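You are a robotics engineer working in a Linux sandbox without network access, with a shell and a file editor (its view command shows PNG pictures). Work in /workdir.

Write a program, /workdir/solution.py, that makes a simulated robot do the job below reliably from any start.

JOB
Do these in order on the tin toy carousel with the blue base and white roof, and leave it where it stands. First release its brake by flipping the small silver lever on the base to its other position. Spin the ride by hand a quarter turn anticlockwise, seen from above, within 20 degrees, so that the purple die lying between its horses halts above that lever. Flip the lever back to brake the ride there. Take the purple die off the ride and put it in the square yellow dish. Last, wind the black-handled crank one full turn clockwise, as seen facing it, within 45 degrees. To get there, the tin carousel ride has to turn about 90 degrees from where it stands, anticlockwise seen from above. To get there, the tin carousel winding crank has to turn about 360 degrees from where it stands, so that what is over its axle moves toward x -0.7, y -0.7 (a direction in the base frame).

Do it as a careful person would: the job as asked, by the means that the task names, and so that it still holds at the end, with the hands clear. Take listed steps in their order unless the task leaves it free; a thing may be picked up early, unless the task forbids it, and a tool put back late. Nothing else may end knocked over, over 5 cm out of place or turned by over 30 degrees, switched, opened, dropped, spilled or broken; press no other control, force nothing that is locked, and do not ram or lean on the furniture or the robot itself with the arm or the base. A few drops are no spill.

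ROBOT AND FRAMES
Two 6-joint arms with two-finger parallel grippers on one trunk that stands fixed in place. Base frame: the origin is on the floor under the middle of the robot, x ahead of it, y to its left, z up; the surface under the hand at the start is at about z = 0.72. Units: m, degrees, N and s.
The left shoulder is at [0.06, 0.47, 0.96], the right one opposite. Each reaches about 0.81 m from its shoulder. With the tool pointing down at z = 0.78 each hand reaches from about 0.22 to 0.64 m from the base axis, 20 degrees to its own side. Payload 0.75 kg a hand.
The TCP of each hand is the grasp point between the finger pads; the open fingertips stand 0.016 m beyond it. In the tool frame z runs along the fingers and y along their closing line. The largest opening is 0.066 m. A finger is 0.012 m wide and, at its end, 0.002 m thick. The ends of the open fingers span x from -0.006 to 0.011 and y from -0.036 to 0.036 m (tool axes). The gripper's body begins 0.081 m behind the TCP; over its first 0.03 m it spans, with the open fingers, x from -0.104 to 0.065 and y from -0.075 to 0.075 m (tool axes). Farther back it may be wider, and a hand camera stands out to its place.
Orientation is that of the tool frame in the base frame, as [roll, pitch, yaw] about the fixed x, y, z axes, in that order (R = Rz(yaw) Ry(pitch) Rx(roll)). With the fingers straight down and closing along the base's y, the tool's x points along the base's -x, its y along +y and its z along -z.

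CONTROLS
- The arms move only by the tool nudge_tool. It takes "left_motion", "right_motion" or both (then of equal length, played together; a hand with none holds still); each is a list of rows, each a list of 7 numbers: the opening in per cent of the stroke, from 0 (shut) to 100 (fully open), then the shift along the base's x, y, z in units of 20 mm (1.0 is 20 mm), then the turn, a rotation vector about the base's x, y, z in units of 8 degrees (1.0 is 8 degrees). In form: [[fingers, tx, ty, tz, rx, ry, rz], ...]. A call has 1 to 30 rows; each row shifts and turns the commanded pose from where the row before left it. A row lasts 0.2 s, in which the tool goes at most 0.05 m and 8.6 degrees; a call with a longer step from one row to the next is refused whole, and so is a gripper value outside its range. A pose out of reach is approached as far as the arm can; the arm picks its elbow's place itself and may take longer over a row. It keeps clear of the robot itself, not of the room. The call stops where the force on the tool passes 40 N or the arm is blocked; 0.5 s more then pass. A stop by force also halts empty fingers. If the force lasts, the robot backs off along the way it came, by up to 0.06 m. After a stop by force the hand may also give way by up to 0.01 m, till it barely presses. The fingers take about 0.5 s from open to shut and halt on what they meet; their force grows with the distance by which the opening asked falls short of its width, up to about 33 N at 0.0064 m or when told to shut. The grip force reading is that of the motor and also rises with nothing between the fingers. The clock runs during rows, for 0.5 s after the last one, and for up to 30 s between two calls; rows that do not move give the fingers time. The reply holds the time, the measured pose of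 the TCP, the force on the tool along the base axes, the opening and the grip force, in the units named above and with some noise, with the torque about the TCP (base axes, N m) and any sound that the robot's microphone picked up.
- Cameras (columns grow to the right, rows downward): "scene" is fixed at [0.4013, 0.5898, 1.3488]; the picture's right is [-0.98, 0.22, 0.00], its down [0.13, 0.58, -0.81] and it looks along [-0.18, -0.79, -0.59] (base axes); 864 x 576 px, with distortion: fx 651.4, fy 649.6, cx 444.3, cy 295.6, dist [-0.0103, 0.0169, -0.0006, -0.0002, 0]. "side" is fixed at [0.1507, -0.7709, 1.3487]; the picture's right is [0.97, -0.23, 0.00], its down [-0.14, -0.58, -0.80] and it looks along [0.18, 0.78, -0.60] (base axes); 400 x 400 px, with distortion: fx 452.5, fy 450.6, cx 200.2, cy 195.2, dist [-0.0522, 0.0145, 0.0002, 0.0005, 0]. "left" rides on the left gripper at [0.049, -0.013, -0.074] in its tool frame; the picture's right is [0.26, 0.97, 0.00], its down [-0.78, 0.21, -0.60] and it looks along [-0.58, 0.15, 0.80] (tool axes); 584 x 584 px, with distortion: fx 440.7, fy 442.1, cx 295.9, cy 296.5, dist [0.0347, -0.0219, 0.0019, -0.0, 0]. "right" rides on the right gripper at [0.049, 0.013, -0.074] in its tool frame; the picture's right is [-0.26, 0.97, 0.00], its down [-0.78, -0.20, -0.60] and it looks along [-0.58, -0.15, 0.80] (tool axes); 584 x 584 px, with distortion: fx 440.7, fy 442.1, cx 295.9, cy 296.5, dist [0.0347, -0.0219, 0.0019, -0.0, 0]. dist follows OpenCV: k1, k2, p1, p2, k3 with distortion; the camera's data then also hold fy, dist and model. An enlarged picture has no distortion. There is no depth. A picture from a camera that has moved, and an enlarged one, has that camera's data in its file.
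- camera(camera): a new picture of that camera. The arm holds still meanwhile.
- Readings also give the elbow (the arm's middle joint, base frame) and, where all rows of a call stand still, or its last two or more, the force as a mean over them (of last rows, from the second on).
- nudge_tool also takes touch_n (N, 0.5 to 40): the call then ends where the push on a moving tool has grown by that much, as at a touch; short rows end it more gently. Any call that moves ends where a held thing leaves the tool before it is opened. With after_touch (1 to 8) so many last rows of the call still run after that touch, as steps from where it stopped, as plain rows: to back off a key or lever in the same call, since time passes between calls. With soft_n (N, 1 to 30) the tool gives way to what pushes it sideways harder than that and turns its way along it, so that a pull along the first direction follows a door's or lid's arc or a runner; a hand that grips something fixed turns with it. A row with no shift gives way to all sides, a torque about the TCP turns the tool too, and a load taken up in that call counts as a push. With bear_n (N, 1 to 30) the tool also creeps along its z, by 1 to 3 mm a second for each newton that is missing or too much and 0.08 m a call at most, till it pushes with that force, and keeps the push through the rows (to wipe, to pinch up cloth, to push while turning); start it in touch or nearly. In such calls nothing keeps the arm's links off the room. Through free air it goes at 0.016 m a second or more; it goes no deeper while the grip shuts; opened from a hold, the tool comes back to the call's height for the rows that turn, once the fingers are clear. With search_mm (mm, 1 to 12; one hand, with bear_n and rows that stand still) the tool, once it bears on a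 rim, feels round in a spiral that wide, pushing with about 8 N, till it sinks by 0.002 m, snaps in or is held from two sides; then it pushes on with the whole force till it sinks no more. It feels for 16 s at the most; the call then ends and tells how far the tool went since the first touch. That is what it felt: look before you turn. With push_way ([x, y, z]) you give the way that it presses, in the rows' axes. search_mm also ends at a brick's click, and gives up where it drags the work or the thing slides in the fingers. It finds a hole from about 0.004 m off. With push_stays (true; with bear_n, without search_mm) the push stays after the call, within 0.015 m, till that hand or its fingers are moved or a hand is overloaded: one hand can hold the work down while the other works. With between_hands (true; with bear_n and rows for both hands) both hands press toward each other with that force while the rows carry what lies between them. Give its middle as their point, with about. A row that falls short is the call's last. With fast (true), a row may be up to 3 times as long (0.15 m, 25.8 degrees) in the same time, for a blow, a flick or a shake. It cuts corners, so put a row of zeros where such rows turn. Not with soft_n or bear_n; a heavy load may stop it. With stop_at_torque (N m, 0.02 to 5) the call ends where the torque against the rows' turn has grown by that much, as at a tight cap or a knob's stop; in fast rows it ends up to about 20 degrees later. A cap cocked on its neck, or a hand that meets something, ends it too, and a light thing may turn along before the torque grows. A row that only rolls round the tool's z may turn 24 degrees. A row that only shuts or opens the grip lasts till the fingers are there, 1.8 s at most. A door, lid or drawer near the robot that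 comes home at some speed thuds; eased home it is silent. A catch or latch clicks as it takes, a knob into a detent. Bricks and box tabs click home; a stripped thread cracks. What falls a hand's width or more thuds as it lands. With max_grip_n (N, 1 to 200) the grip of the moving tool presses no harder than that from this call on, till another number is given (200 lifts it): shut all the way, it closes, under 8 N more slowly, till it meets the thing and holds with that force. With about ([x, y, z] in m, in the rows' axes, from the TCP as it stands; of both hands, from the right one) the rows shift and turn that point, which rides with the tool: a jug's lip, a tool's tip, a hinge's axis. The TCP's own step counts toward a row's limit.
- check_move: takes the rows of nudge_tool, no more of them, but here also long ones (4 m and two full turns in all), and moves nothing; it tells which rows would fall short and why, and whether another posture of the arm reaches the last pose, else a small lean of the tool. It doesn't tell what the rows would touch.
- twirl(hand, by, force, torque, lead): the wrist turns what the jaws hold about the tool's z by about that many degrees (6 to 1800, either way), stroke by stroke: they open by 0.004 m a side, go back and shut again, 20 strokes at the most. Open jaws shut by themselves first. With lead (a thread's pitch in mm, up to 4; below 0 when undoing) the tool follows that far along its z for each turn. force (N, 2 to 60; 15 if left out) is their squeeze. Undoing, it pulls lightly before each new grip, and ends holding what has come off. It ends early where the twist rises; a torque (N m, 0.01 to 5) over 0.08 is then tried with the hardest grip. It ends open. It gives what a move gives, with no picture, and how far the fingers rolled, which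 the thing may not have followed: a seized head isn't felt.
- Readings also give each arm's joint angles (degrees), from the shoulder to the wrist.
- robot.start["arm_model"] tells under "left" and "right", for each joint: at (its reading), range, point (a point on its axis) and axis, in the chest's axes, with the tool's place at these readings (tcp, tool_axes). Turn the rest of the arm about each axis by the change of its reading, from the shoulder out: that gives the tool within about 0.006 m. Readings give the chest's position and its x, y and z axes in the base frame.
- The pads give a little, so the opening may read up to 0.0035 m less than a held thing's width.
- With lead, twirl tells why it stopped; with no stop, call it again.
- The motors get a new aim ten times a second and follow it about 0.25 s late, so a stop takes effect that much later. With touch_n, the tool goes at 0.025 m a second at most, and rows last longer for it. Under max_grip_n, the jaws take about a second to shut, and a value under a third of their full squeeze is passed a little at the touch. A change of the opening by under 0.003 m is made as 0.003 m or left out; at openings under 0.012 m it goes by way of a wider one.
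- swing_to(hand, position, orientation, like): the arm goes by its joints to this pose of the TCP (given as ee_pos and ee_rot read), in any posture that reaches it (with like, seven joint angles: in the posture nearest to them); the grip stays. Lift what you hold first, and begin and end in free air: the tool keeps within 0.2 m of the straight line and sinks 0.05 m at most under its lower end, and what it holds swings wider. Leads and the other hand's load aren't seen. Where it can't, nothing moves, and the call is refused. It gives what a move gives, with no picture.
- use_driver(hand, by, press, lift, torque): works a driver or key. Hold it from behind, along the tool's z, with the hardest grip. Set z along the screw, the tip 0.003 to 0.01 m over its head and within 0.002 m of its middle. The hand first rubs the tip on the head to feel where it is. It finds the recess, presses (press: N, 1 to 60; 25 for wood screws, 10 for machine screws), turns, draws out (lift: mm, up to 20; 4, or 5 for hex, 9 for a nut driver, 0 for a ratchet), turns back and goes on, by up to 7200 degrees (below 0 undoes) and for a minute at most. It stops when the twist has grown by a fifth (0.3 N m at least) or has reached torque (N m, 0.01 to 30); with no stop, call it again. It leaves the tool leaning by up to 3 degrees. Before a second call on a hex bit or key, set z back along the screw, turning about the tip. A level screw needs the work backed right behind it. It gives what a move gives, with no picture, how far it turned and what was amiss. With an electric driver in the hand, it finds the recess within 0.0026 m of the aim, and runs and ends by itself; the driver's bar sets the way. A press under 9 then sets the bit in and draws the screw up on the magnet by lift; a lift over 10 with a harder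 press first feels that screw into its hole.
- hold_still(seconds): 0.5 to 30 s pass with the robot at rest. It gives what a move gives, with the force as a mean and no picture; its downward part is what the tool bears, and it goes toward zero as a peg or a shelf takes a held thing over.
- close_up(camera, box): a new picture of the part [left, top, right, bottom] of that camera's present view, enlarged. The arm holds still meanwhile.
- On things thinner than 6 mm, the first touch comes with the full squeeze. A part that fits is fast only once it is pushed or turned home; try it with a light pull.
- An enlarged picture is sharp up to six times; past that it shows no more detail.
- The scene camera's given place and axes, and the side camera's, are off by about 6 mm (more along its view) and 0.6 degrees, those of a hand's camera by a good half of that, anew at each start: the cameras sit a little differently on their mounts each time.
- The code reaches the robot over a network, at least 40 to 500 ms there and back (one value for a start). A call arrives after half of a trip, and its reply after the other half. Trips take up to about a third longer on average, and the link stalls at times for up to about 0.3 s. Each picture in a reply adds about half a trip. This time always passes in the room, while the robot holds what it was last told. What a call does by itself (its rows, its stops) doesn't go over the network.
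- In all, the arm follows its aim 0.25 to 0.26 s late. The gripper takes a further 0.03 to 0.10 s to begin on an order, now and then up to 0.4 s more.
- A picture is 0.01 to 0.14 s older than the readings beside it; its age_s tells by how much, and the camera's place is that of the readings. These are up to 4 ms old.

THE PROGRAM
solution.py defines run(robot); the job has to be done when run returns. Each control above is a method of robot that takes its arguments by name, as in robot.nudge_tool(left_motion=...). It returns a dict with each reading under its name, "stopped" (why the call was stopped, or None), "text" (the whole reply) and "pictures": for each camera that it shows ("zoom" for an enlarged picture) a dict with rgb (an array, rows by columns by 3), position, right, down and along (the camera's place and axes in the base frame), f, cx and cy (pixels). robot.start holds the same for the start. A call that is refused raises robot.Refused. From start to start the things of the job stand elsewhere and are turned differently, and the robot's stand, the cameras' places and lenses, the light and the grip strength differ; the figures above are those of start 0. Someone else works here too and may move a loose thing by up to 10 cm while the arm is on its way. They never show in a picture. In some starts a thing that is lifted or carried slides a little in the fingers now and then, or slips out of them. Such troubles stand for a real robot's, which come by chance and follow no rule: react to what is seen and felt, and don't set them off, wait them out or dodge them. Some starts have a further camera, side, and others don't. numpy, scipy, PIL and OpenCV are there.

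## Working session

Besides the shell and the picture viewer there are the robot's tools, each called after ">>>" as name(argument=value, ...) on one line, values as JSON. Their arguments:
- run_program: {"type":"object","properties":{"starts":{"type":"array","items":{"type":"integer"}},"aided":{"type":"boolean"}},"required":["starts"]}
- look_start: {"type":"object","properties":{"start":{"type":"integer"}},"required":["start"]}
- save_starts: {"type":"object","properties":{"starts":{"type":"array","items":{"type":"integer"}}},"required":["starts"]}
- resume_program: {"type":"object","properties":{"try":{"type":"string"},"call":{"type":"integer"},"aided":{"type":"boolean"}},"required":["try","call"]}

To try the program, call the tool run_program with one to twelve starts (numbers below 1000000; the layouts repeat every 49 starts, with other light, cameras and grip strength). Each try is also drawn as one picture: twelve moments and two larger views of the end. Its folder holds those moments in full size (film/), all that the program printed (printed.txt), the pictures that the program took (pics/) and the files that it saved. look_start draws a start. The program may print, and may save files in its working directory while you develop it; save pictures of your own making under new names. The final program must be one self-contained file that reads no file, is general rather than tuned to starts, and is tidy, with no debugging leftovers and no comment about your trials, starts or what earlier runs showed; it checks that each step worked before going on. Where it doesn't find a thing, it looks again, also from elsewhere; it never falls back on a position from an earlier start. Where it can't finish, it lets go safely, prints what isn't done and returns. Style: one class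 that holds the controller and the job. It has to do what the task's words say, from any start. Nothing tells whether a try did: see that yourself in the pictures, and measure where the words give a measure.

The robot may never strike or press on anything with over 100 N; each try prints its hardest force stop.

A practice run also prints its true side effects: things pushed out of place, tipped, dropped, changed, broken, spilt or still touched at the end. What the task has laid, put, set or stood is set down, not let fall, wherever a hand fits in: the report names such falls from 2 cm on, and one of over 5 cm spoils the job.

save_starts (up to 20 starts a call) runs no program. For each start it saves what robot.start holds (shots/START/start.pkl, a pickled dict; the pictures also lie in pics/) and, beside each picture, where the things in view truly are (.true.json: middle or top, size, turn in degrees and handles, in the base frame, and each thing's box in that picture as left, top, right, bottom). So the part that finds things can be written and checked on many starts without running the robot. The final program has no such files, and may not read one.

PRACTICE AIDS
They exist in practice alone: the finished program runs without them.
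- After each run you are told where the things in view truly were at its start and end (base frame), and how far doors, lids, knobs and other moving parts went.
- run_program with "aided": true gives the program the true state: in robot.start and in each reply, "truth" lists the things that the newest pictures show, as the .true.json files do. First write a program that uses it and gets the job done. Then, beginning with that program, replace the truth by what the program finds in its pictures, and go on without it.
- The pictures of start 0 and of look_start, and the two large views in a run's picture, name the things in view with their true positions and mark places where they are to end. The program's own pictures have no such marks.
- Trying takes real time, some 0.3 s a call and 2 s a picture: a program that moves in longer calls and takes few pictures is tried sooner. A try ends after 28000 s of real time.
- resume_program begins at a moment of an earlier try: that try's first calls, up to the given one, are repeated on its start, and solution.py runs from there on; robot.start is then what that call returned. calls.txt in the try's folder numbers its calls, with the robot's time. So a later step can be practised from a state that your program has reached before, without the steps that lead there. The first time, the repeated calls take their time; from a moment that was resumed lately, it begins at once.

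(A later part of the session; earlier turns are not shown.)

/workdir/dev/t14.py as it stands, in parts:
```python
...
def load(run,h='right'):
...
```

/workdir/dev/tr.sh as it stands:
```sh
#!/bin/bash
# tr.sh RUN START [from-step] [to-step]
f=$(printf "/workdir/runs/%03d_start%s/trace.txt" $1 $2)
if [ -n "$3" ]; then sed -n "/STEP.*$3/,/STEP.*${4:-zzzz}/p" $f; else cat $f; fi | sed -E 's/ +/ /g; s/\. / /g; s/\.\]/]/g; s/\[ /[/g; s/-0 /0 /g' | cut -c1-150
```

```bash
cd /workdir/dev; ./tr.sh 28 54 | cut -c1-135 | grep -v "^ parts" | sed -n 1,130p
```

```text
STEP 0 finding the carousel
 plan l 31 0.0s [] merit 85.0 score 83.2 q [83 22 105 -52 73 71]
 look 6 l m 0.84 h 291 jump [1 3.9 -2.9] 4.0 ride 0.4 crank 0 yaw -1.2 | T lev 0 ride 0.0 crank 0 c [0.57, 0.1] y 0
 look 7 l m 0.84 h 290 jump [0 0 0.1] 0.0 ride 0.4 crank 0 yaw -1.2 | T lev 0 ride 0.0 crank 0 c [0.57, 0.1] y 0
 plan r 30 0.0s [] merit 86.7 score 84.5 q [87 43 79 -79 77 -24]
 look 12 r m 0.89 h 274 jump [-5.5 -8.2 -5.8] 3.0 ride 0.3 crank -1 yaw -1.0 | T lev 0 ride 0.0 crank 0 c [0.57, 0.1] y 0
 look 13 r m 0.90 h 276 jump [0 -0.4 0 ] 0.1 ride 0.3 crank -1 yaw -1.1 | T lev 0 ride 0.0 crank 0 c [0.57, 0.1] y 0
STEP 13 releasing the brake
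 plan l 24 0.0s [] merit 20.0 score 17.9 q [15 19 126 107 35 -48]
 grip 14 l F [9 0 4] w 0.0 g 26
 look 17 l m 1.00 h 166 jump [3.8 -2.3 -0.6] 0.5 ride 0.3 crank -1 yaw -0.5 | T lev 0 ride 0.0 crank 0 c [0.57, 0.1] y 0
 glide 17 18 l err [1.5 0.6 -0.5] F [-10 4 4] w 0.0 g 26 | T lev 0 ride 0.0 crank 0 c [0.57, 0.1] y 0
 look 19 l m 0.98 h 113 jump [0.2 0.2 -0.6] 0.1 ride 0.4 crank -1 yaw -0.5 | T lev 0 ride 0.0 crank 0 c [0.57, 0.1] y 0
 glide 19 20 l err [0.9 0.7 -0.1] F [2 -1 6] w 0.0 g 26 | T lev 0 ride 0.0 crank 0 c [0.57, 0.1] y 0
 push 21 l 6 err [1 1 1] F [7 -4 14] w 0.0 g 25 | T lev 0 ride -0.0 crank 0 c [0.57, 0.1] y 0
 push 22 l 10 err [1 1 1] F [0 3 19] w 0.0 g 25 | T lev 0 ride 0.0 crank 0 c [0.57, 0.1] y 0
 push 23 l 14 err [1 1 1] F [3 -1 22] w 0.0 g 25 | T lev 0 ride -0.0 crank 0 c [0.57, 0.1] y 0
 push 24 l 17 err [1 1 1] F [3 0 25] w 0.0 g 26 | T lev 0 ride -0.0 crank 0 c [0.57, 0.1] y 0
 push 25 l 20 err [1 1 1] F [6 -1 28] w 0.0 g 26 | T lev 0 ride -0.0 crank 0 c [0.57, 0.1] y 0
 plan r 49 0.3s [40 26 0.0142 0.0051] merit 2.0 score -3.2 q [68 41 96 -123 30 -158]
 grip 26 r F [-1 -16 4] w 40.0 g 0
 look 31 r m 0.83 h 240 jump [-2.2 -5.2 -3.5] 1.1 ride 0.4 crank -1 yaw -0.3 | T lev 0 ride -0.0 crank 0 c [0.57, 0.1] y 0
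 glide 31 33 r err [-0.9 -0.4 -2 ] F [7 12 -6] w 40.0 g 0 | T lev 0 ride -0.0 crank 0 c [0.57, 0.1] y 0
 look 34 r m 0.68 h 165 jump [-0.1 -0.6 -0.7] 0.1 ride 0.4 crank -1 yaw -0.3 | T lev 0 ride -0.0 crank 0 c [0.57, 0.1] y 0
 glide 34 36 r err [-0.4 0.8 -0.2] F [-3 -8 -3] w 40.0 g 0 | T lev 0 ride -0.0 crank 0 c [0.57, 0.1] y 0
 push 37 r 2 err [-1 0 -4] F [6 13 -13] w 40.0 g 0 | T lev 0 ride -0.0 crank 0 c [0.57, 0.1] y 0
 push 38 r 4 err [0 0 -2] F [10 19 -16] w 40.3 g 0 | T lev 1 ride -0.0 crank 0 c [0.57, 0.1] y 0
 push 39 r 6 err [2 0 -1] F [13 18 -18] w 40.6 g 2 | T lev 6 ride -0.0 crank 0 c [0.57, 0.1] y 0
 HEARD 40 click
 push 40 r 8 err [1 5 11] F [7 12 -14] w 40.6 g 1 | T lev 50 ride -0.0 crank 0 c [0.57, 0.1] y 0
 grip 48 r F [6 15 -10] w 66.0 g 0
 plan r 31 0.0s [] merit 86.5 score 84.6 q [86 43 78 -79 76 -25]
 look 53 r m 0.89 h 284 jump [0 1.9 -0.4] 0.3 ride 0.4 crank -1 yaw -0.2 | T lev 50 ride -0.0 crank 0 c [0.57, 0.1] y 0
 look 54 r m 0.89 h 282 jump [0.1 0.1 0 ] 0.0 ride 0.4 crank -1 yaw -0.2 | T lev 50 ride -0.0 crank 0 c [0.57, 0.1] y 0
STEP 54 turning the ride
 plan r 36 0.2s [0 40 90] merit 30.0 score 26.4 q [56 40 46 -8 44 -79]
 grip 55 r F [-1 -9 2] w 0.0 g 26
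 glide 58 59 r err [0.5 -2 0.1] F [3 4 6] w 0.0 g 26 | T lev 50 ride -0.0 crank 0 c [0.57, 0.1] y 0
 push 60 r 2 err [0 2 4] F [8 15 14] w 0.0 g 25 | T lev 50 ride -2.2 crank 0 c [0.57, 0.1] y 0
 push 61 r 4 err [-2 -1 -2] F [11 17 8] w 0.0 g 26 | T lev 50 ride 22.6 crank 0 c [0.57, 0.1] y 0
 push 62 r 4 err [-2 -2 -3] F [0 1 1] w 0.0 g 25 | T lev 50 ride 46.9 crank 0 c [0.57, 0.1] y 0
 push 63 r 4 err [4 -5 -3] F [-17 -18 4] w 0.0 g 26 | T lev 50 ride 74.4 crank 0 c [0.57, 0.1] y 0
 push 64 r 4 err [3 -5 -3] F [-17 -17 3] w 0.0 g 26 | T lev 50 ride 94.1 crank 0 c [0.57, 0.1] y 0
 grip 66 r F [-20 -17 -7] w 65.9 g 0
 plan r 31 0.0s [] merit 92.7 score 90.8 q [86 43 78 -80 76 -25]
 look 70 r m 0.89 h 286 jump [-0.4 -0.2 0.2] 0.4 ride 94.5 crank -1 yaw -0.2 | T lev 50 ride 93.7 crank 0 c [0.57, 0.1] y 0
 look 71 r m 0.86 h 277 jump [0 0 0] 0.0 ride 94.5 crank -1 yaw -0.2 | T lev 50 ride 93.7 crank 0 c [0.57, 0.1] y 0
 plan r 36 0.0s [-25 40 0] merit 30.0 score 28.3 q [56 36 54 -33 50 -136]
 grip 72 r F [0 -14 3] w 0.0 g 26
 glide 76 78 r err [-0.4 0.2 -0.9] F [-12 -17 -3] w 0.0 g 25 | T lev 50 ride 93.7 crank 0 c [0.57, 0.1] y 0
 push 79 r 2 err [1 -1 5] F [-9 -11 7] w 0.0 g 26 | T lev 50 ride 94.7 crank 0 c [0.57, 0.1] y 0
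 push 80 r 4 err [1 -1 1] F [-12 -20 6] w 0.0 g 26 | T lev 50 ride 90.8 crank 0 c [0.57, 0.1] y 0
 grip 82 r F [6 8 -4] w 65.7 g 0
 plan r 31 0.0s [] merit 86.5 score 84.8 q [86 43 78 -80 76 -25]
 look 87 r m 0.87 h 277 jump [0.2 -0.4 -0.1] 0.2 ride 90.8 crank -1 yaw -0.2 | T lev 50 ride 90.6 crank 0 c [0.57, 0.1] y 0
 look 88 r m 0.89 h 284 jump [0 0 -0] 0.0 ride 90.8 crank -1 yaw -0.2 | T lev 50 ride 90.6 crank 0 c [0.57, 0.1] y 0
STEP 88 braking the ride
 plan r 49 0.3s [35 26 0.0159 0.0077] merit 5.8 score -0.1 q [70 39 93 73 -33 5]
 grip 89 r F [0 -8 4] w 0.0 g 25
 look 94 r m 0.77 h 151 jump [1.2 0.8 -0.6] 0.2 ride 90.7 crank -1 yaw -0.3 | T lev 50 ride 90.6 crank 0 c [0.57, 0.1] y 0
 glide 94 95 r err [-0.9 -1.2 -0.3] F [-7 -13 7] w 0.0 g 25 | T lev 50 ride 90.6 crank 0 c [0.57, 0.1] y 0
 look 96 r m 0.74 h 130 jump [-0.4 -0.1 0 ] 0.1 ride 90.6 crank -1 yaw -0.3 | T lev 50 ride 90.6 crank 0 c [0.57, 0.1] y 0
 glide 96 97 r err [-0.9 -0.1 1.7] F [-9 -17 7] w 0.0 g 24 | T lev 50 ride 90.6 crank 0 c [0.57, 0.1] y 0
 push 98 r 2 err [-2 1 -4] F [-6 -12 10] w 0.0 g 25 | T lev 26 ride 90.6 crank 0 c [0.57, 0.1] y 0
 HEARD 99 click
 push 99 r 4 err [-3 0 -8] F [1 3 6] w 0.0 g 24 | T lev 0 ride 90.6 crank 0 c [0.57, 0.1] y 0
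 grip 103 r F [5 8 -9] w 65.9 g 0
 plan r 31 0.0s [] merit 92.7 score 90.9 q [86 43 78 101 -76 155]
 look 108 r m 0.90 h 285 jump [0.3 1 -0.1] 0.2 ride 90.7 crank -1 yaw -0.2 | T lev 0 ride 90.6 crank 0 c [0.57, 0.1] y 0
 look 109 r m 0.90 h 286 jump [0 0.1 0 ] 0.0 ride 90.7 crank -2 yaw -0.2 | T lev 0 ride 90.6 crank 0 c [0.57, 0.1] y 0
STEP 109 putting the die in the dish
 overlap 110 True 438/465
 dish 110 [-110.7 -378.9 0 ] T [-113 -369 12]
 dish none 111
 plan r 106 0.0s [] merit 110.0 score 106.4 q [-7 36 78 34 98 -20]
 overlap 117 True 500/503
 dish 117 [-114.3 -372 0 ] T [-113 -369 12]
 plan r 31 0.0s [] merit 92.7 score 91.0 q [86 43 78 -80 76 -25]
 look 120 r m 0.88 h 280 jump [0 0.7 0.4] 0.3 ride 90.8 crank -2 yaw -0.2 | T lev 0 ride 90.6 crank 0 c [0.57, 0.1] y 0
 look 121 r m 0.89 h 284 jump [0.1 0 0 ] 0.0 ride 90.8 crank -2 yaw -0.2 | T lev 0 ride 90.6 crank 0 c [0.57, 0.1] y 0
 die 121 [-51.5 -18.6 122.8] yaw 90 sc 0.80 T [-52 -18 123] yaw 81
 die 122 [-52.2 -19.2 122.8] yaw 84 sc 0.76 T [-52 -18 123] yaw 81
 dish none 121
 plan r 103 0.2s None
 plan l 103 0.0s [-20.2064 19 5 3 11.1185 4.462 ] merit -2.8 score -5.2 q [56 21 122 -127 44 -31]
 grip 125 l F [3 1 -6] w 27.0 g 0
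 look 130 l m 0.87 h 173 jump [-0.1 1 -0.9] 0.2 ride 91.4 crank -1 yaw -0.3 | T lev 0 ride 90.6 crank 0 c [0.57, 0.1] y 0
 die 130 [-51.6 -19.6 122.8] yaw 82 sc 0.94 T [-52 -18 123] yaw 81
 glide 130 131 l err [0 0.1 1.1] F [-7 8 6] w 27.0 g 0 | T lev 0 ride 90.6 crank 0 c [0.57, 0.1] y 0
 look 132 l m 0.73 h 132 jump [0.4 -0.1 0 ] 0.2 ride 91.7 crank -1 yaw -0.3 | T lev 0 ride 90.6 crank 0 c [0.57, 0.1] y 0
 die 132 [-51.8 -19.5 122.8] yaw 81 sc 0.92 T [-52 -18 123] yaw 81
 glide 132 133 l err [0.3 0 0.2] F [-6 5 6] w 27.0 g 0 | T lev 0 ride 90.6 crank 0 c [0.57, 0.1] y 0
 look 134 l m 0.93 h 129 jump [0.2 0 -0.5] 0.1 ride 91.5 crank -2 yaw -0.2 | T lev 0 ride 90.6 crank 0 c [0.57, 0.1] y 0
 die 134 [-51.8 -19.7 122.8] yaw 81 sc 0.93 T [-52 -18 123] yaw 81
 glide 134 135 l err [-0.7 0.6 -0.8] F [-9 10 6] w 27.0 g 0 | T lev 0 ride 90.6 crank 0 c [0.57, 0.1] y 0
 grip 136 l F [-7 9 6] w 17.0 g 33
 plan l 72 0.1s None
 plan l 183 0.0s [-40 55 0.0337] merit 10.7 score 6.5 q [60 52 64 -21 33 -146]
 grip 144 l F [-7 17 6] w 32.8 g 0
 REFUSED swing_to it found no way there; nothing moved
 plan r 88 0.0s [] merit 110.0 score 108.9 q [15 33 84 44 84 -6]
 die 153 [-147.9 -185.8 10 ] yaw 42 sc 0.65 T [-146 -184 9] yaw 47
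 die 154 [-148 -186 10] yaw 49 sc 0.65 T [-146 -184 9] yaw 47
 dish none 153
 plan r 57 0.0s [138.6395 80 13 9 34.685 6.8452] merit 1.6 score -0.1 q [41 46 66 11 69 79]
 plan l 57 0.1s [-26.3605 50 13 9 15.5087 2.417 ] merit -0.5 score -7.7 q [67 48 77 -50 33 -102]
 grip 156 r F [11 2 8] w 35.9 g 0
 die 159 [-147.9 -185.2 10 ] yaw 46 sc 0.64 T [-146 -184 9] yaw 47
 glide 159 162 r err [0.6 1.1 1.8] F [19 15 -6] w 35.9 g 0 | T lev 0 ride 88.4 crank 0 c [0.57, 0.1] y 0
 die 163 [-147.4 -186.1 10 ] yaw 45 sc 0.52 T [-146 -184 9] yaw 47
 glide 163 166 r err [0.1 0.8 1.2] F [15 13 -8] w 35.9 g 0 | T lev 0 ride 88.4 crank 0 c [0.57, 0.1] y 0
 die 167 [-147.1 -186.7 10 ] yaw 45 sc 0.51 T [-146 -184 9] yaw 47
 glide 167 168 r err [0 -0.8 1.4] F [4 2 4] w 35.9 g 0 | T lev 0 ride 88.4 crank 0 c [0.57, 0.1] y 0
 grip 169 r F [-13 -13 7] w 16.9 g 33
 plan r 72 0.0s [-180 70 0.0692] merit 13.6 score 12.9 q [23 43 76 8 80 21]
 overlap 174 True 233/251
 grip 177 r F [-5 -3 4] w 32.8 g 0
 plan r 105 0.0s [] merit 65.6 score 64.8 q [46 35 67 -9 93 66]
 die 180 [-113.1 -380.7 10 ] yaw 1 sc 0.47 T [-117 -370 13] yaw 88
 die 181 [-112.5 -381.1 10 ] yaw 88 sc 0.51 T [-117 -370 13] yaw 88
 overlap 180 True 403/422
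 dish 180 [-114.3 -370.3 0 ] T [-113 -369 12]
STEP 181 winding the crank
 plan r 36 0.0s [] merit 20.0 score 18.4 q [66 38 89 -81 33 16]
 grip 182 r F [-2 -3 -9] w 0.0 g 26
 look 185 r m 0.93 h 126 jump [1.2 -0.3 -0.9] 0.3 ride 89.4 crank -1 yaw -0.4 | T lev 0 ride 88.4 crank 0 c [0.57, 0.1] y 0
 glide 185 186 r err [-0.1 0 0 ] F [-8 -16 5] w 0.0 g 26 | T lev 0 ride 88.4 crank 0 c [0.57, 0.1] y 0
 look 187 r m 0.82 h 119 jump [0 -0.2 -0.3] 0.1 ride 89.4 crank -1 yaw -0.4 | T lev 0 ride 88.4 crank 0 c [0.57, 0.1] y 0
 glide 187 188 r err [0.8 0.2 0.7] F [-1 0 5] w 0.0 g 26 | T lev 0 ride 88.4 crank 0 c [0.57, 0.1] y 0
 push 189 r 6 err [0 0 1] F [5 10 11] w 0.0 g 26 | T lev 0 ride 88.4 crank 0 c [0.57, 0.1] y 0
```

View /workdir/runs/028_start54/film.png

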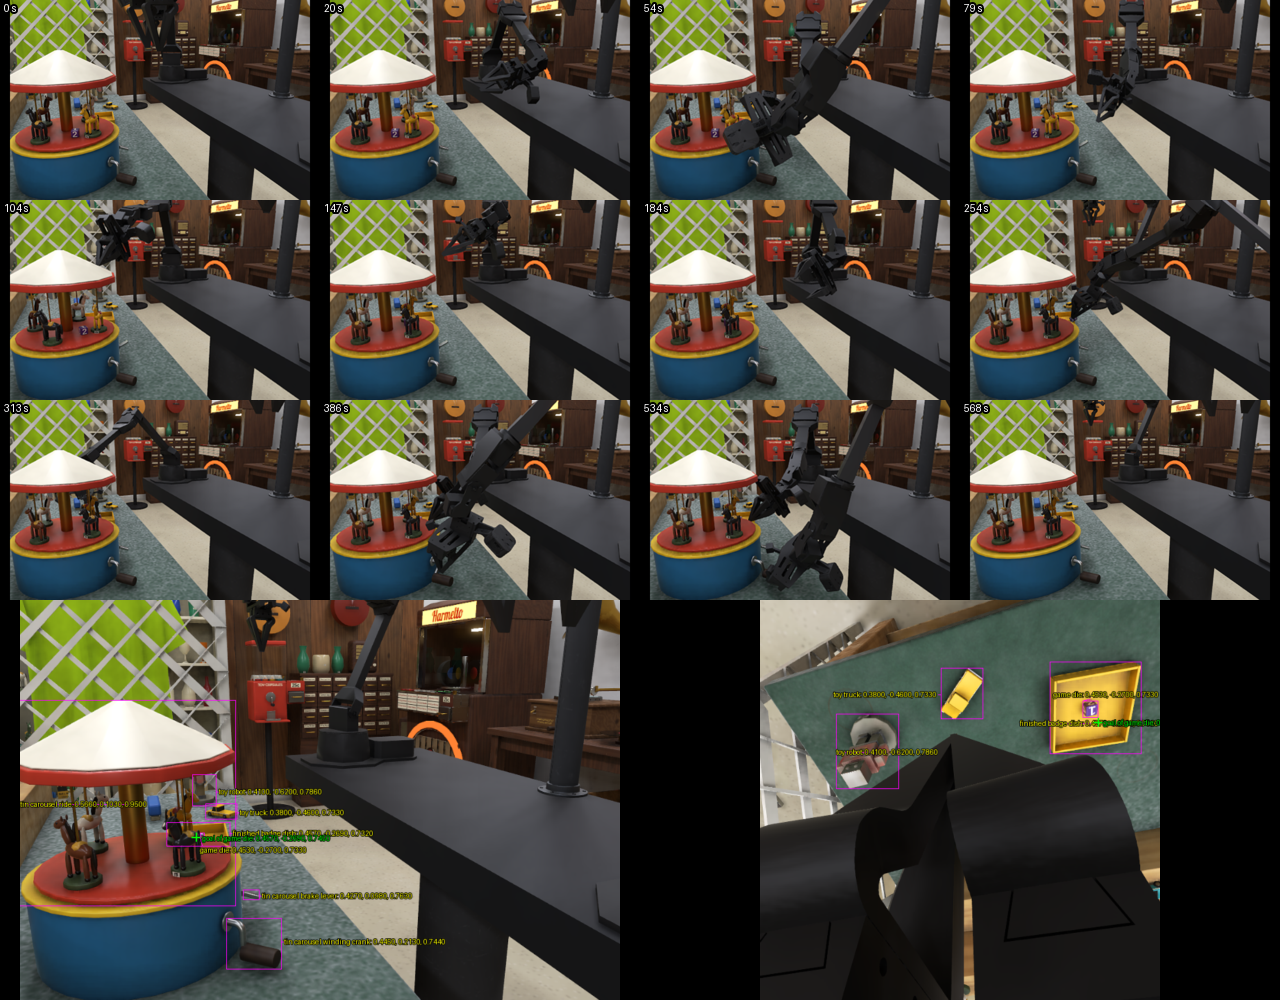

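```bash
cd /workdir/dev; cat > t44.py <<'E'
import pickle,sys,glob,numpy as np
for d in sorted(sum([glob.glob('/workdir/runs/%03d_start*'%int(r)) for r in sys.argv[1:]],[])):
    L=pickle.load(open(d+'/log.pkl','rb')); last=None; out=[]; tr={}; lc=None
    for n,(k,kw,r) in enumerate(L,1):
        for t in r.get('truth',[]): tr[t['name']]=t
        if 'tin carousel ride' not in tr or 'tin carousel brake lever' not in tr: continue
        ride=tr['tin carousel ride']['now']; lev=tr['tin carousel brake lever']['now']; c=np.array(tr['tin carousel ride']['centre'][:2])
        if last is not None and lev<25 and abs(ride-last)>0.4: out.append('%d%s:%.1f>%.1f'%(n,k[0]+(kw.get('hand','') or ('l' if 'left_motion' in kw else 'r'))[0],last,ride))
        if lc is not None and np.linalg.norm(c-lc)>0.0015: out.append('%d:shift%.0f'%(n,1e3*np.linalg.norm(c-lc)))
        last=ride; lc=c
    print(d[-11:],' '.join(out))
E
python t44.py 27 28
```

```text
027_start17 136nl:89.9>94.5 138nl:94.7>93.9 139nl:93.9>92.0 139:shift2 140nl:92.0>88.1 140:shift4
027_start19 136nr:88.8>88.3 138nr:88.3>92.4
027_start30 119nr:87.6>85.7 121nr:85.6>87.2 122nr:87.2>88.1
027_start37 119nl:88.1>89.2 121nl:89.2>85.3
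028_start52 120nr:89.4>91.7
028_start54 137nl:90.9>88.4 202nl:88.4>87.8 212nl:87.8>87.3
028_start57 
028_start59 131nr:89.1>93.1 132nr:93.1>93.8
028_start65 113nr:87.4>90.0
028_start73 122nr:88.9>94.6
028_start78 
028_start81 120nr:89.7>88.9 121nr:88.9>91.2
```

```bash
cd /workdir/dev; for s in 54 73 78; do echo == $s;  ./tr.sh 28 $s winding | grep -E "crank [0-9-]+ \[|plan|REFUS|STOP|SETB|push" | cut -c1-125; done; grep -c REFUSED ../runs/028*/trace.txt
```

```text
== 54
 plan r 36 0.0s [] merit 20.0 score 18.4 q [66 38 89 -81 33 16]
 push 189 r 6 err [0 0 1] F [5 10 11] w 0.0 g 26 | T lev 0 ride 88.4 crank 0 c [0.57, 0.1] y 0
 push 190 r 10 err [0 0 1] F [2 6 16] w 0.0 g 26 | T lev 0 ride 88.4 crank 0 c [0.57, 0.1] y 0
 push 191 r 14 err [0 0 1] F [4 10 23] w 0.0 g 26 | T lev 0 ride 88.4 crank 0 c [0.57, 0.1] y 0
 push 192 r 17 err [0 0 1] F [4 5 27] w 0.0 g 26 | T lev 0 ride 88.4 crank 0 c [0.57, 0.1] y 0
 plan l 81 0.4s [30 -45 70 0.0164 -0.0007] merit 16.6 score 14.7 q [7 43 95 53 66 117]
 push 203 l 0 err [-1 -1 1] F [9 -2 -6] w 20.8 g 33 | T lev 0 ride 87.8 crank 27 c [0.569, 0.101] y 1
 crank 26 [2.5] hold [3 6 26]
 plan l 81 0.3s [30 -35 70 0.0203 0.003 ] merit 24.0 score 22.3 q [9 37 99 49 58 118]
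 push 213 l 0 err [-4 -4 -5] F [16 -10 -18] w 18.2 g 33 | T lev 0 ride 87.3 crank 46 c [0.568, 0.102] y 2
 crank 43 [10.9] hold [2 3 28]
 plan l 81 0.4s [30 -45 60 0.0174 0.0076] merit 24.0 score 23.0 q [3 40 103 64 62 106]
 push 222 l 4 err [-1 -1 -1] F [12 -6 -16] w 19.4 g 33 | T lev 0 ride 86.9 crank 73 c [0.567, 0.102] y 2
 crank 73 [2.2] hold [1 3 28]
 plan l 81 0.2s [45 -55 70 0.0216 0.0218] merit 25.5 score 24.5 q [2 48 87 55 78 120]
 push 232 l 4 err [1 0 -1] F [14 -3 -12] w 17.9 g 33 | T lev 0 ride 86.6 crank 117 c [0.566, 0.103] y 3
 crank 118 [1.8] hold [0 3 29]
 plan l 81 0.1s [60 -65 70 0.0289 0.0363] merit 27.0 score 25.7 q [0 51 84 59 87 122]
 push 242 l 4 err [2 0 -0] F [23 -7 -12] w 17.5 g 33 | T lev 0 ride 86.6 crank 173 c [0.566, 0.103] y 3
 crank 175 [4.2] hold [-1 2 30]
 plan l 81 0.1s [60 -65 70 0.0215 0.0359] merit 27.0 score 23.8 q [3 46 91 61 85 122]
 push 252 l 4 err [3 1 3] F [23 -10 -0] w 17.5 g 33 | T lev 0 ride 86.6 crank 224 c [0.566, 0.103] y 3
 crank 230 [7.7] hold [0 2 30]
 plan l 81 0.2s [45 -65 50 0.0269 0.032 ] merit 25.5 score 23.9 q [3 39 117 85 72 98]
 push 263 l 4 err [0 0 0] F [5 1 -1] w 20.5 g 32 | T lev 0 ride 86.6 crank 269 c [0.566, 0.103] y 3
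 crank 270 [0.1] hold [2 3 28]
 plan l 81 0.2s [45 -65 70 0.0144 0.0112] merit 24.9 score 23.5 q [6 47 96 65 79 117]
 push 273 l 4 err [1 0 -1] F [11 -8 -2] w 20.5 g 34 | T lev 0 ride 86.6 crank 316 c [0.566, 0.103] y 3
 crank 317 [-1.9] hold [0 3 28]
 plan l 54 0.2s [30 -45 70 0.0134 0.0039] merit 22.4 score 21.8 q [10 38 104 59 61 116]
 push 282 l 4 err [-1 -2 -2] F [8 -10 -13] w 19.4 g 33 | T lev 0 ride 86.6 crank 342 c [0.566, 0.103] y 3
 crank 344 [2.5] hold [1 3 28]
 plan l 27 0.1s [15.8201 -15 50 0.0149 0.004 ] merit 22.5 score 16.8 q [20 24 132 114 27 55]
 push 291 l 4 err [0 0 -1] F [0 -1 -7] w 21.2 g 33 | T lev 0 ride 86.6 crank 358 c [0.566, 0.103] y 3
 crank 358 [0.1] hold [1 4 30]
 plan l 31 0.0s [] merit 85.0 score 83.1 q [83 9 136 79 -56 63]
== 73
 plan r 36 0.0s [] merit 20.0 score 18.7 q [60 25 114 -105 30 -140]
 push 146 r 6 err [1 0 1] F [8 8 12] w 0.0 g 23 | T lev 0 ride 94.6 crank 0 c [0.57, 0.0] y 0
 push 147 r 10 err [1 0 0] F [14 16 15] w 0.0 g 23 | T lev 0 ride 94.6 crank 0 c [0.57, 0.0] y 0
 push 148 r 14 err [1 0 0] F [7 11 21] w 0.0 g 23 | T lev 0 ride 94.6 crank 0 c [0.57, 0.0] y 0
 push 149 r 17 err [1 0 0] F [8 5 26] w 0.0 g 22 | T lev 0 ride 94.6 crank 0 c [0.57, 0.0] y 0
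 plan l 81 0.3s [30 15 70 0.0138 0.0013] merit 19.3 score 16.8 q [50 31 103 -32 30 -153]
 push 158 l 0 err [-3 -1 -1] F [-6 11 6] w 20.8 g 30 | T lev 0 ride 94.6 crank 25 c [0.57, 0.0] y 0
 crank 24 [4.9] hold [8 5 27]
 plan l 81 0.4s [30 15 70 0.0135 0.0057] merit 22.5 score 21.5 q [48 31 103 -31 30 -156]
 push 167 l 0 err [-1 0 -2] F [-7 12 6] w 20.6 g 30 | T lev 0 ride 94.6 crank 51 c [0.57, 0.0] y 0
 crank 50 [3.1] hold [7 4 29]
 plan l 81 0.3s [45 15 70 0.0159 0.0144] merit 25.5 score 24.6 q [46 30 103 -29 31 -159]
 push 176 l 0 err [0 1 -4] F [-7 14 7] w 21.0 g 30 | T lev 0 ride 94.5 crank 89 c [0.57, 0.0] y 0
 crank 89 [6.7] hold [7 4 28]
 plan l 81 0.2s [60 15 70 0.0234 0.0337] merit 27.0 score 24.9 q [46 27 102 -27 33 -162]
 push 185 l 0 err [4 5 -4] F [0 15 6] w 19.5 g 30 | T lev 0 ride 94.6 crank 138 c [0.569, 0.0] y 0
 crank 137 [11.5] hold [4 0 27]
 plan l 81 0.5s [45 -65 60 0.0341 0.0353] merit 25.5 score 23.3 q [11 47 92 -105 -75 -61]
 push 197 l 4 err [1 1 0] F [22 -8 -12] w 18.5 g 30 | T lev 0 ride 94.5 crank 179 c [0.569, 0.0] y 1
 crank 183 [2.6] hold [4 0 28]
 plan l 81 0.2s [45 -65 60 0.0425 0.035 ] merit 25.5 score 24.0 q [14 44 96 -103 -73 -61]
 push 207 l 4 err [2 1 2] F [20 -11 -2] w 18.3 g 30 | T lev 0 ride 94.5 crank 218 c [0.569, 0.001] y 1
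 crank 223 [5.1] hold [2 1 29]
 plan l 81 0.3s [45 -65 70 0.0228 0.0346] merit 25.5 score 24.6 q [17 49 86 -111 -78 -53]
 push 216 l 4 err [0 -1 2] F [17 -14 0] w 18.7 g 30 | T lev 0 ride 94.5 crank 262 c [0.569, 0.001] y 1
 crank 265 [3.3] hold [3 2 29]
 plan l 81 0.2s [45 -65 70 0.015 0.0134] merit 25.5 score 24.5 q [18 51 86 -110 -76 -55]
 push 228 l 4 err [-2 -2 2] F [11 -11 -0] w 20.8 g 31 | T lev 0 ride 94.5 crank 303 c [0.569, 0.001] y 1
 crank 304 [5.3] hold [5 2 27]
 plan l 81 0.3s [45 -55 70 0.013 0.0049] merit 23.5 score 22.7 q [20 48 89 -114 -67 -56]
 push 237 l 4 err [0 -1 -1] F [13 -16 -7] w 20.4 g 30 | T lev 0 ride 94.5 crank 345 c [0.569, 0.001] y 1
 crank 348 [1.2] hold [4 2 29]
 plan l 31 0.0s [] merit 91.2 score 89.0 q [84 19 118 -97 54 -126]
== 78
 plan r 36 0.0s [] merit 20.0 score 17.8 q [50 15 133 46 -29 63]
 push 161 r 6 err [0 0 0] F [3 1 16] w 0.0 g 26 | T lev 0 ride 89.1 crank 0 c [0.57, -0.1] y 0
 push 162 r 10 err [0 0 0] F [5 5 17] w 0.0 g 26 | T lev 0 ride 89.1 crank 0 c [0.57, -0.1] y 0
 push 163 r 14 err [0 0 0] F [1 -1 20] w 0.0 g 26 | T lev 0 ride 89.1 crank 0 c [0.57, -0.1] y 0
 push 164 r 17 err [0 0 0] F [6 3 24] w 0.0 g 26 | T lev 0 ride 89.1 crank 0 c [0.57, -0.1] y 0
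 push 165 r 20 err [0 0 -0] F [9 4 30] w 0.0 g 26 | T lev 0 ride 89.1 crank 0 c [0.57, -0.1] y 0
 plan l 81 0.3s [30 5 60 0.0288 0.0026] merit 23.2 score 16.1 q [53 38 93 -23 21 -155]
 push 174 l 0 err [-5 -4 -3] F [-10 15 7] w 20.8 g 33 | T lev 0 ride 89.0 crank 18 c [0.57, -0.1] y 0
 crank 17 [11.6] hold [9 3 29]
 plan l 81 0.2s [30 15 60 0.019 0.0042] merit 24.0 score 22.8 q [56 39 92 -43 27 -139]
 push 183 l 4 err [-1 0 -1] F [-10 15 3] w 21.1 g 33 | T lev 0 ride 89.0 crank 46 c [0.57, -0.1] y 0
 crank 46 [1.7] hold [8 4 32]
 plan l 81 0.5s [30 15 60 0.0321 0.0125] merit 24.0 score 22.7 q [55 38 93 -41 27 -142]
 push 192 l 4 err [0 0 -1] F [-8 15 1] w 21.1 g 32 | T lev 0 ride 89.1 crank 73 c [0.57, -0.1] y 0
 crank 74 [2.1] hold [6 3 31]
 plan l 81 0.5s [45 15 60 0.0334 0.0264] merit 25.5 score 23.7 q [54 36 93 -39 28 -145]
 push 201 l 4 err [1 2 -4] F [-2 19 -0] w 20.8 g 33 | T lev 0 ride 89.1 crank 108 c [0.57, -0.1] y 0
 crank 112 [7.7] hold [4 3 33]
 plan l 81 0.6s [45 15 60 0.045 0.037] merit 25.5 score 24.2 q [54 34 92 -36 30 -148]
 push 211 l 4 err [2 2 -1] F [-3 22 4] w 19.2 g 32 | T lev 0 ride 89.1 crank 150 c [0.57, -0.1] y 0
 crank 150 [5] hold [4 2 32]
 plan l 81 0.4s [45 15 60 0.0348 0.0344] merit 25.5 score 23.6 q [56 32 91 -34 33 -149]
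 push 220 l 4 err [3 3 1] F [-2 20 8] w 18.3 g 33 | T lev 0 ride 89.1 crank 189 c [0.57, -0.1] y 0
 crank 187 [8.5] hold [5 2 32]
 plan l 81 0.4s [45 -65 60 0.0424 0.0353] merit 25.5 score 23.4 q [26 50 84 -98 -66 -53]
 push 231 l 4 err [3 2 2] F [19 -11 -1] w 18.0 g 33 | T lev 0 ride 89.1 crank 220 c [0.569, -0.1] y 0
 crank 227 [7.2] hold [2 2 32]
 plan l 81 0.4s [45 -65 60 0.0324 0.033 ] merit 25.5 score 23.3 q [28 50 86 -95 -64 -55]
 push 241 l 4 err [0 -1 1] F [13 -11 0] w 20.1 g 33 | T lev 0 ride 89.1 crank 263 c [0.569, -0.1] y 0
 crank 264 [2.1] hold [5 3 33]
 plan l 81 0.4s [30 -55 60 0.0285 0.0199] merit 24.0 score 23.3 q [32 47 89 -98 -55 -57]
 push 250 l 4 err [-1 -1 1] F [12 -13 0] w 20.5 g 33 | T lev 0 ride 89.0 crank 292 c [0.569, -0.1] y 0
 crank 290 [2.7] hold [5 3 33]
 plan l 81 0.3s [30 -45 70 0.0146 0.0104] merit 23.6 score 22.8 q [34 49 78 -120 -56 -40]
 push 259 l 4 err [0 0 -1] F [11 -15 -1] w 20.8 g 34 | T lev 0 ride 89.1 crank 324 c [0.569, -0.1] y 0
 crank 323 [-0.6] hold [5 4 32]
 plan l 54 0.2s [30 -45 70 0.0135 0.0028] merit 22.0 score 19.4 q [33 51 76 -120 -56 -42]
 push 268 l 4 err [0 0 -0] F [15 -20 -9] w 20.8 g 33 | T lev 0 ride 89.1 crank 353 c [0.569, -0.1] y 0
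 crank 353 [0.7] hold [5 1 32]
 plan l 31 0.0s [] merit 85.0 score 82.7 q [84 37 78 -54 70 54]
../runs/028_start52/trace.txt:0
../runs/028_start54/trace.txt:1
../runs/028_start57/trace.txt:0
../runs/028_start59/trace.txt:0
../runs/028_start65/trace.txt:0
../runs/028_start73/trace.txt:0
../runs/028_start78/trace.txt:0
../runs/028_start81/trace.txt:0
```

```bash
cd /workdir/dev; cat > t45.py <<'E'
import pickle,sys,glob,numpy as np
np.set_printoptions(precision=1,suppress=True,linewidth=170)
for run,s,n0,h in eval(sys.argv[1]):
    L=pickle.load(open('/workdir/runs/%03d_start%d/log.pkl'%(run,s),'rb')); print(run,s); tr={}
    for n in range(n0-3,n0+3):
        k,kw,r=L[n-1]
        for t in r.get('truth',[]): tr[t['name']]=t
        if h+'_ee_pos' not in r: continue
        p=L[n-2][2]
        rows=np.array(kw.get(h+'_motion',[[0]*7]))
        print(' ',n,k[:5],len(rows),'cmd',rows[:,1:4].sum(0)*20,rows[:,4:].sum(0)*8,'got',(np.array(r[h+'_ee_pos'])-p[h+'_ee_pos'])*1e3,'F',np.array(r[h+'_force']).round(),'w %.1f'%(r[h+'_gripper_width']*1e3),'ride',tr['tin carousel ride']['now'],'die',tr.get('game die',{}).get('centre'),tr.get('game die',{}).get('yaw'))
E
python t45.py "[(28,52,120,'right'),(28,59,131,'right'),(28,73,122,'right'),(28,54,137,'left'),(28,65,113,'right')]"
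```

```text
28 52Traceback (most recent call last):
  File "/workdir/dev/t45.py", line 11, in <module>
    print(' ',n,k[:5],len(rows),'cmd',rows[:,1:4].sum(0)*20,rows[:,4:].sum(0)*8,'got',(np.array(r[h+'_ee_pos'])-p[h+'_ee_pos'])*1e3,'F',np.array(r[h+'_force']).round(),'w %.1f'%(r[h+'_gripper_width']*1e3),'ride',tr['tin carousel ride']['now'],'die',tr.get('game die',{}).get('centre'),tr.get('game die',{}).get('yaw'))
                                                                                                                ~^^^^^^^^^^^^^
KeyError: 'right_ee_pos'
```

```bash
cd /workdir/dev; sed -i 's/        p=L\[n-2\]\[2\]/        p=[x[2] for x in L[:n-1] if h+"_ee_pos" in x[2]][-1]/' t45.py; python t45.py "[(28,52,120,'right'),(28,59,131,'right'),(28,73,122,'right'),(28,54,137,'left'),(28,65,113,'right')]"
```

```text
28 52
  118 nudge 7 cmd [ 13.3   6.  -22.9] [-1.9  1.5 -0.1] got [13.3 11.7 -0.8] F [ -9. -10.   6.] w 30.0 ride 89.5 die [0.418, -0.01, 0.843] -36.0
  119 nudge 5 cmd [0. 0. 0.] [0. 0. 0.] got [0.2 0.1 0.2] F [-6. -7.  6.] w 16.9 ride 89.4 die [0.416, -0.011, 0.843] -51.0
  120 nudge 3 cmd [-7.  -3.1 21.4] [ 1.5 -1.  -0. ] got [-4.3 -4.8  2.3] F [  8.  11. -10.] w 16.9 ride 91.7 die [0.412, -0.016, 0.846] -51.0
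  121 nudge 3 cmd [-8.2 -5.8  2.2] [ 0.2 -0.1  0. ] got [-8.9 -5.4  3.2] F [ 8. 11. -9.] w 16.9 ride 91.7 die [0.403, -0.021, 0.849] -51.0
  122 nudge 10 cmd [-49.8 -39.3  58.8] [-0.6  0.6  0.1] got [-47.1 -37.3  64.9] F [  7.  11. -10.] w 16.9 ride 91.7 die [0.356, -0.058, 0.915] -51.0
28 59
  129 nudge 7 cmd [ 15.8   7.2 -12.9] [-0.7  0.5  0.5] got [15.4  5.5  0.1] F [-10. -12.   5.] w 30.6 ride 89.2 die [0.504, -0.047, 0.843] -140.0
  130 nudge 5 cmd [0. 0. 0.] [0. 0. 0.] got [ 1.   0.7 -0.1] F [-5. -6.  6.] w 17.1 ride 89.1 die [0.499, -0.047, 0.843] -166.0
  131 nudge 3 cmd [-8.4 -3.  17. ] [ 1.  -0.5 -0.3] got [-6.6 -4.9  0.1] F [10. 11. -8.] w 17.1 ride 93.1 die [0.493, -0.051, 0.843] -166.0
  132 nudge 3 cmd [-9.3 -1.6  4.8] [ 0.4 -0.2 -0. ] got [-11.1  -1.7   1.8] F [ 9. 10. -9.] w 17.1 ride 93.8 die [0.482, -0.053, 0.845] -166.0
  133 nudge 10 cmd [-58.6 -18.4  65. ] [ 0.3 -0.1  0.2] got [-57.1 -14.4  70.9] F [ 8. 13. -7.] w 17.1 ride 93.8 die [0.425, -0.068, 0.916] -166.0
28 73
  120 nudge 6 cmd [15.7 -1.4 -1.9] [-0.3  0.5  0.2] got [14.  -1.7 -1.8] F [-13. -22.   7.] w 28.8 ride 88.6 die [0.526, -0.002, 0.843] -36.0
  121 nudge 5 cmd [0. 0. 0.] [0. 0. 0.] got [0.  0.  0.1] F [-11. -19.   6.] w 23.1 ride 88.9 die [0.526, -0.002, 0.843] -36.0
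  122 nudge 3 cmd [-7.6  1.9 28.8] [ 1.6 -1.2 -0.1] got [-5.7 -1.4  2.1] F [ 14.  24. -11.] w 23.1 ride 94.6 die [0.52, -0.003, 0.845] -36.0
  123 nudge 5 cmd [-24.    3.2   3.2] [ 0.4 -0.   0.1] got [-21.5   3.8   5.5] F [12. 23. -9.] w 23.1 ride 94.6 die [0.499, 0.001, 0.851] -36.0
  124 nudge 10 cmd [-62.2   0.9  61.7] [-0.2  0.5 -0.1] got [-62.3   5.3  66. ] F [ 9. 22. -8.] w 23.1 ride 94.6 die [0.436, 0.006, 0.916] -36.0
28 54
  135 nudge 6 cmd [14.9 -5.3 -1.3] [ 0.3 -0.1  0.2] got [13.8 -5.4 -2.2] F [-9. 10.  6.] w 27.0 ride 90.6 die [0.518, 0.082, 0.843] -99.0
  136 nudge 5 cmd [0. 0. 0.] [0. 0. 0.] got [ 0.1 -0.1 -0.2] F [-7.  9.  6.] w 17.0 ride 90.9 die [0.52, 0.08, 0.843] -114.0
  137 nudge 3 cmd [-7.6  0.2 20.1] [-1.1 -1.  -0.4] got [-5.2  1.8  1.7] F [  8. -10. -11.] w 17.0 ride 88.4 die [0.515, 0.082, 0.845] -115.0
  138 nudge 4 cmd [-12.5   4.9   3.4] [-0.3 -0.1 -0. ] got [-12.8   4.2   2.4] F [  9. -11. -10.] w 17.0 ride 88.4 die [0.502, 0.086, 0.847] -115.0
  139 nudge 10 cmd [-57.2  25.6  64. ] [-0.1  0.1  0.1] got [-54.4  23.9  71.1] F [  8. -10. -10.] w 17.0 ride 88.4 die [0.447, 0.109, 0.918] -114.0
28 65
  111 nudge 7 cmd [13.5  8.2 -1.1] [-0.2 -0.1 -0.1] got [13.6  7.7 -1.6] F [ -8. -14.   5.] w 28.9 ride 87.4 die [0.418, 0.062, 0.843] 49.0
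  112 nudge 5 cmd [0. 0. 0.] [0. 0. 0.] got [0.6 0.4 0.7] F [-6. -9.  5.] w 17.3 ride 87.4 die [0.418, 0.062, 0.844] 32.0
  113 nudge 3 cmd [-6.7 -1.8 23.7] [ 1.7 -0.6  0. ] got [-4.9 -4.1  0.3] F [  8.  14. -10.] w 17.3 ride 90.0 die [0.413, 0.058, 0.844] 33.0
  114 nudge 3 cmd [-8.2 -5.2  4.3] [ 0.2 -0.3  0.2] got [-8.3 -5.2  4.8] F [  8.  15. -10.] w 17.3 ride 90.0 die [0.405, 0.053, 0.848] 33.0
  115 nudge 10 cmd [-49.7 -38.5  61.2] [-0.2  0.1 -0. ] got [-47.9 -35.6  67.7] F [ 7. 13. -8.] w 17.3 ride 90.0 die [0.357, 0.017, 0.916] 33.0
```

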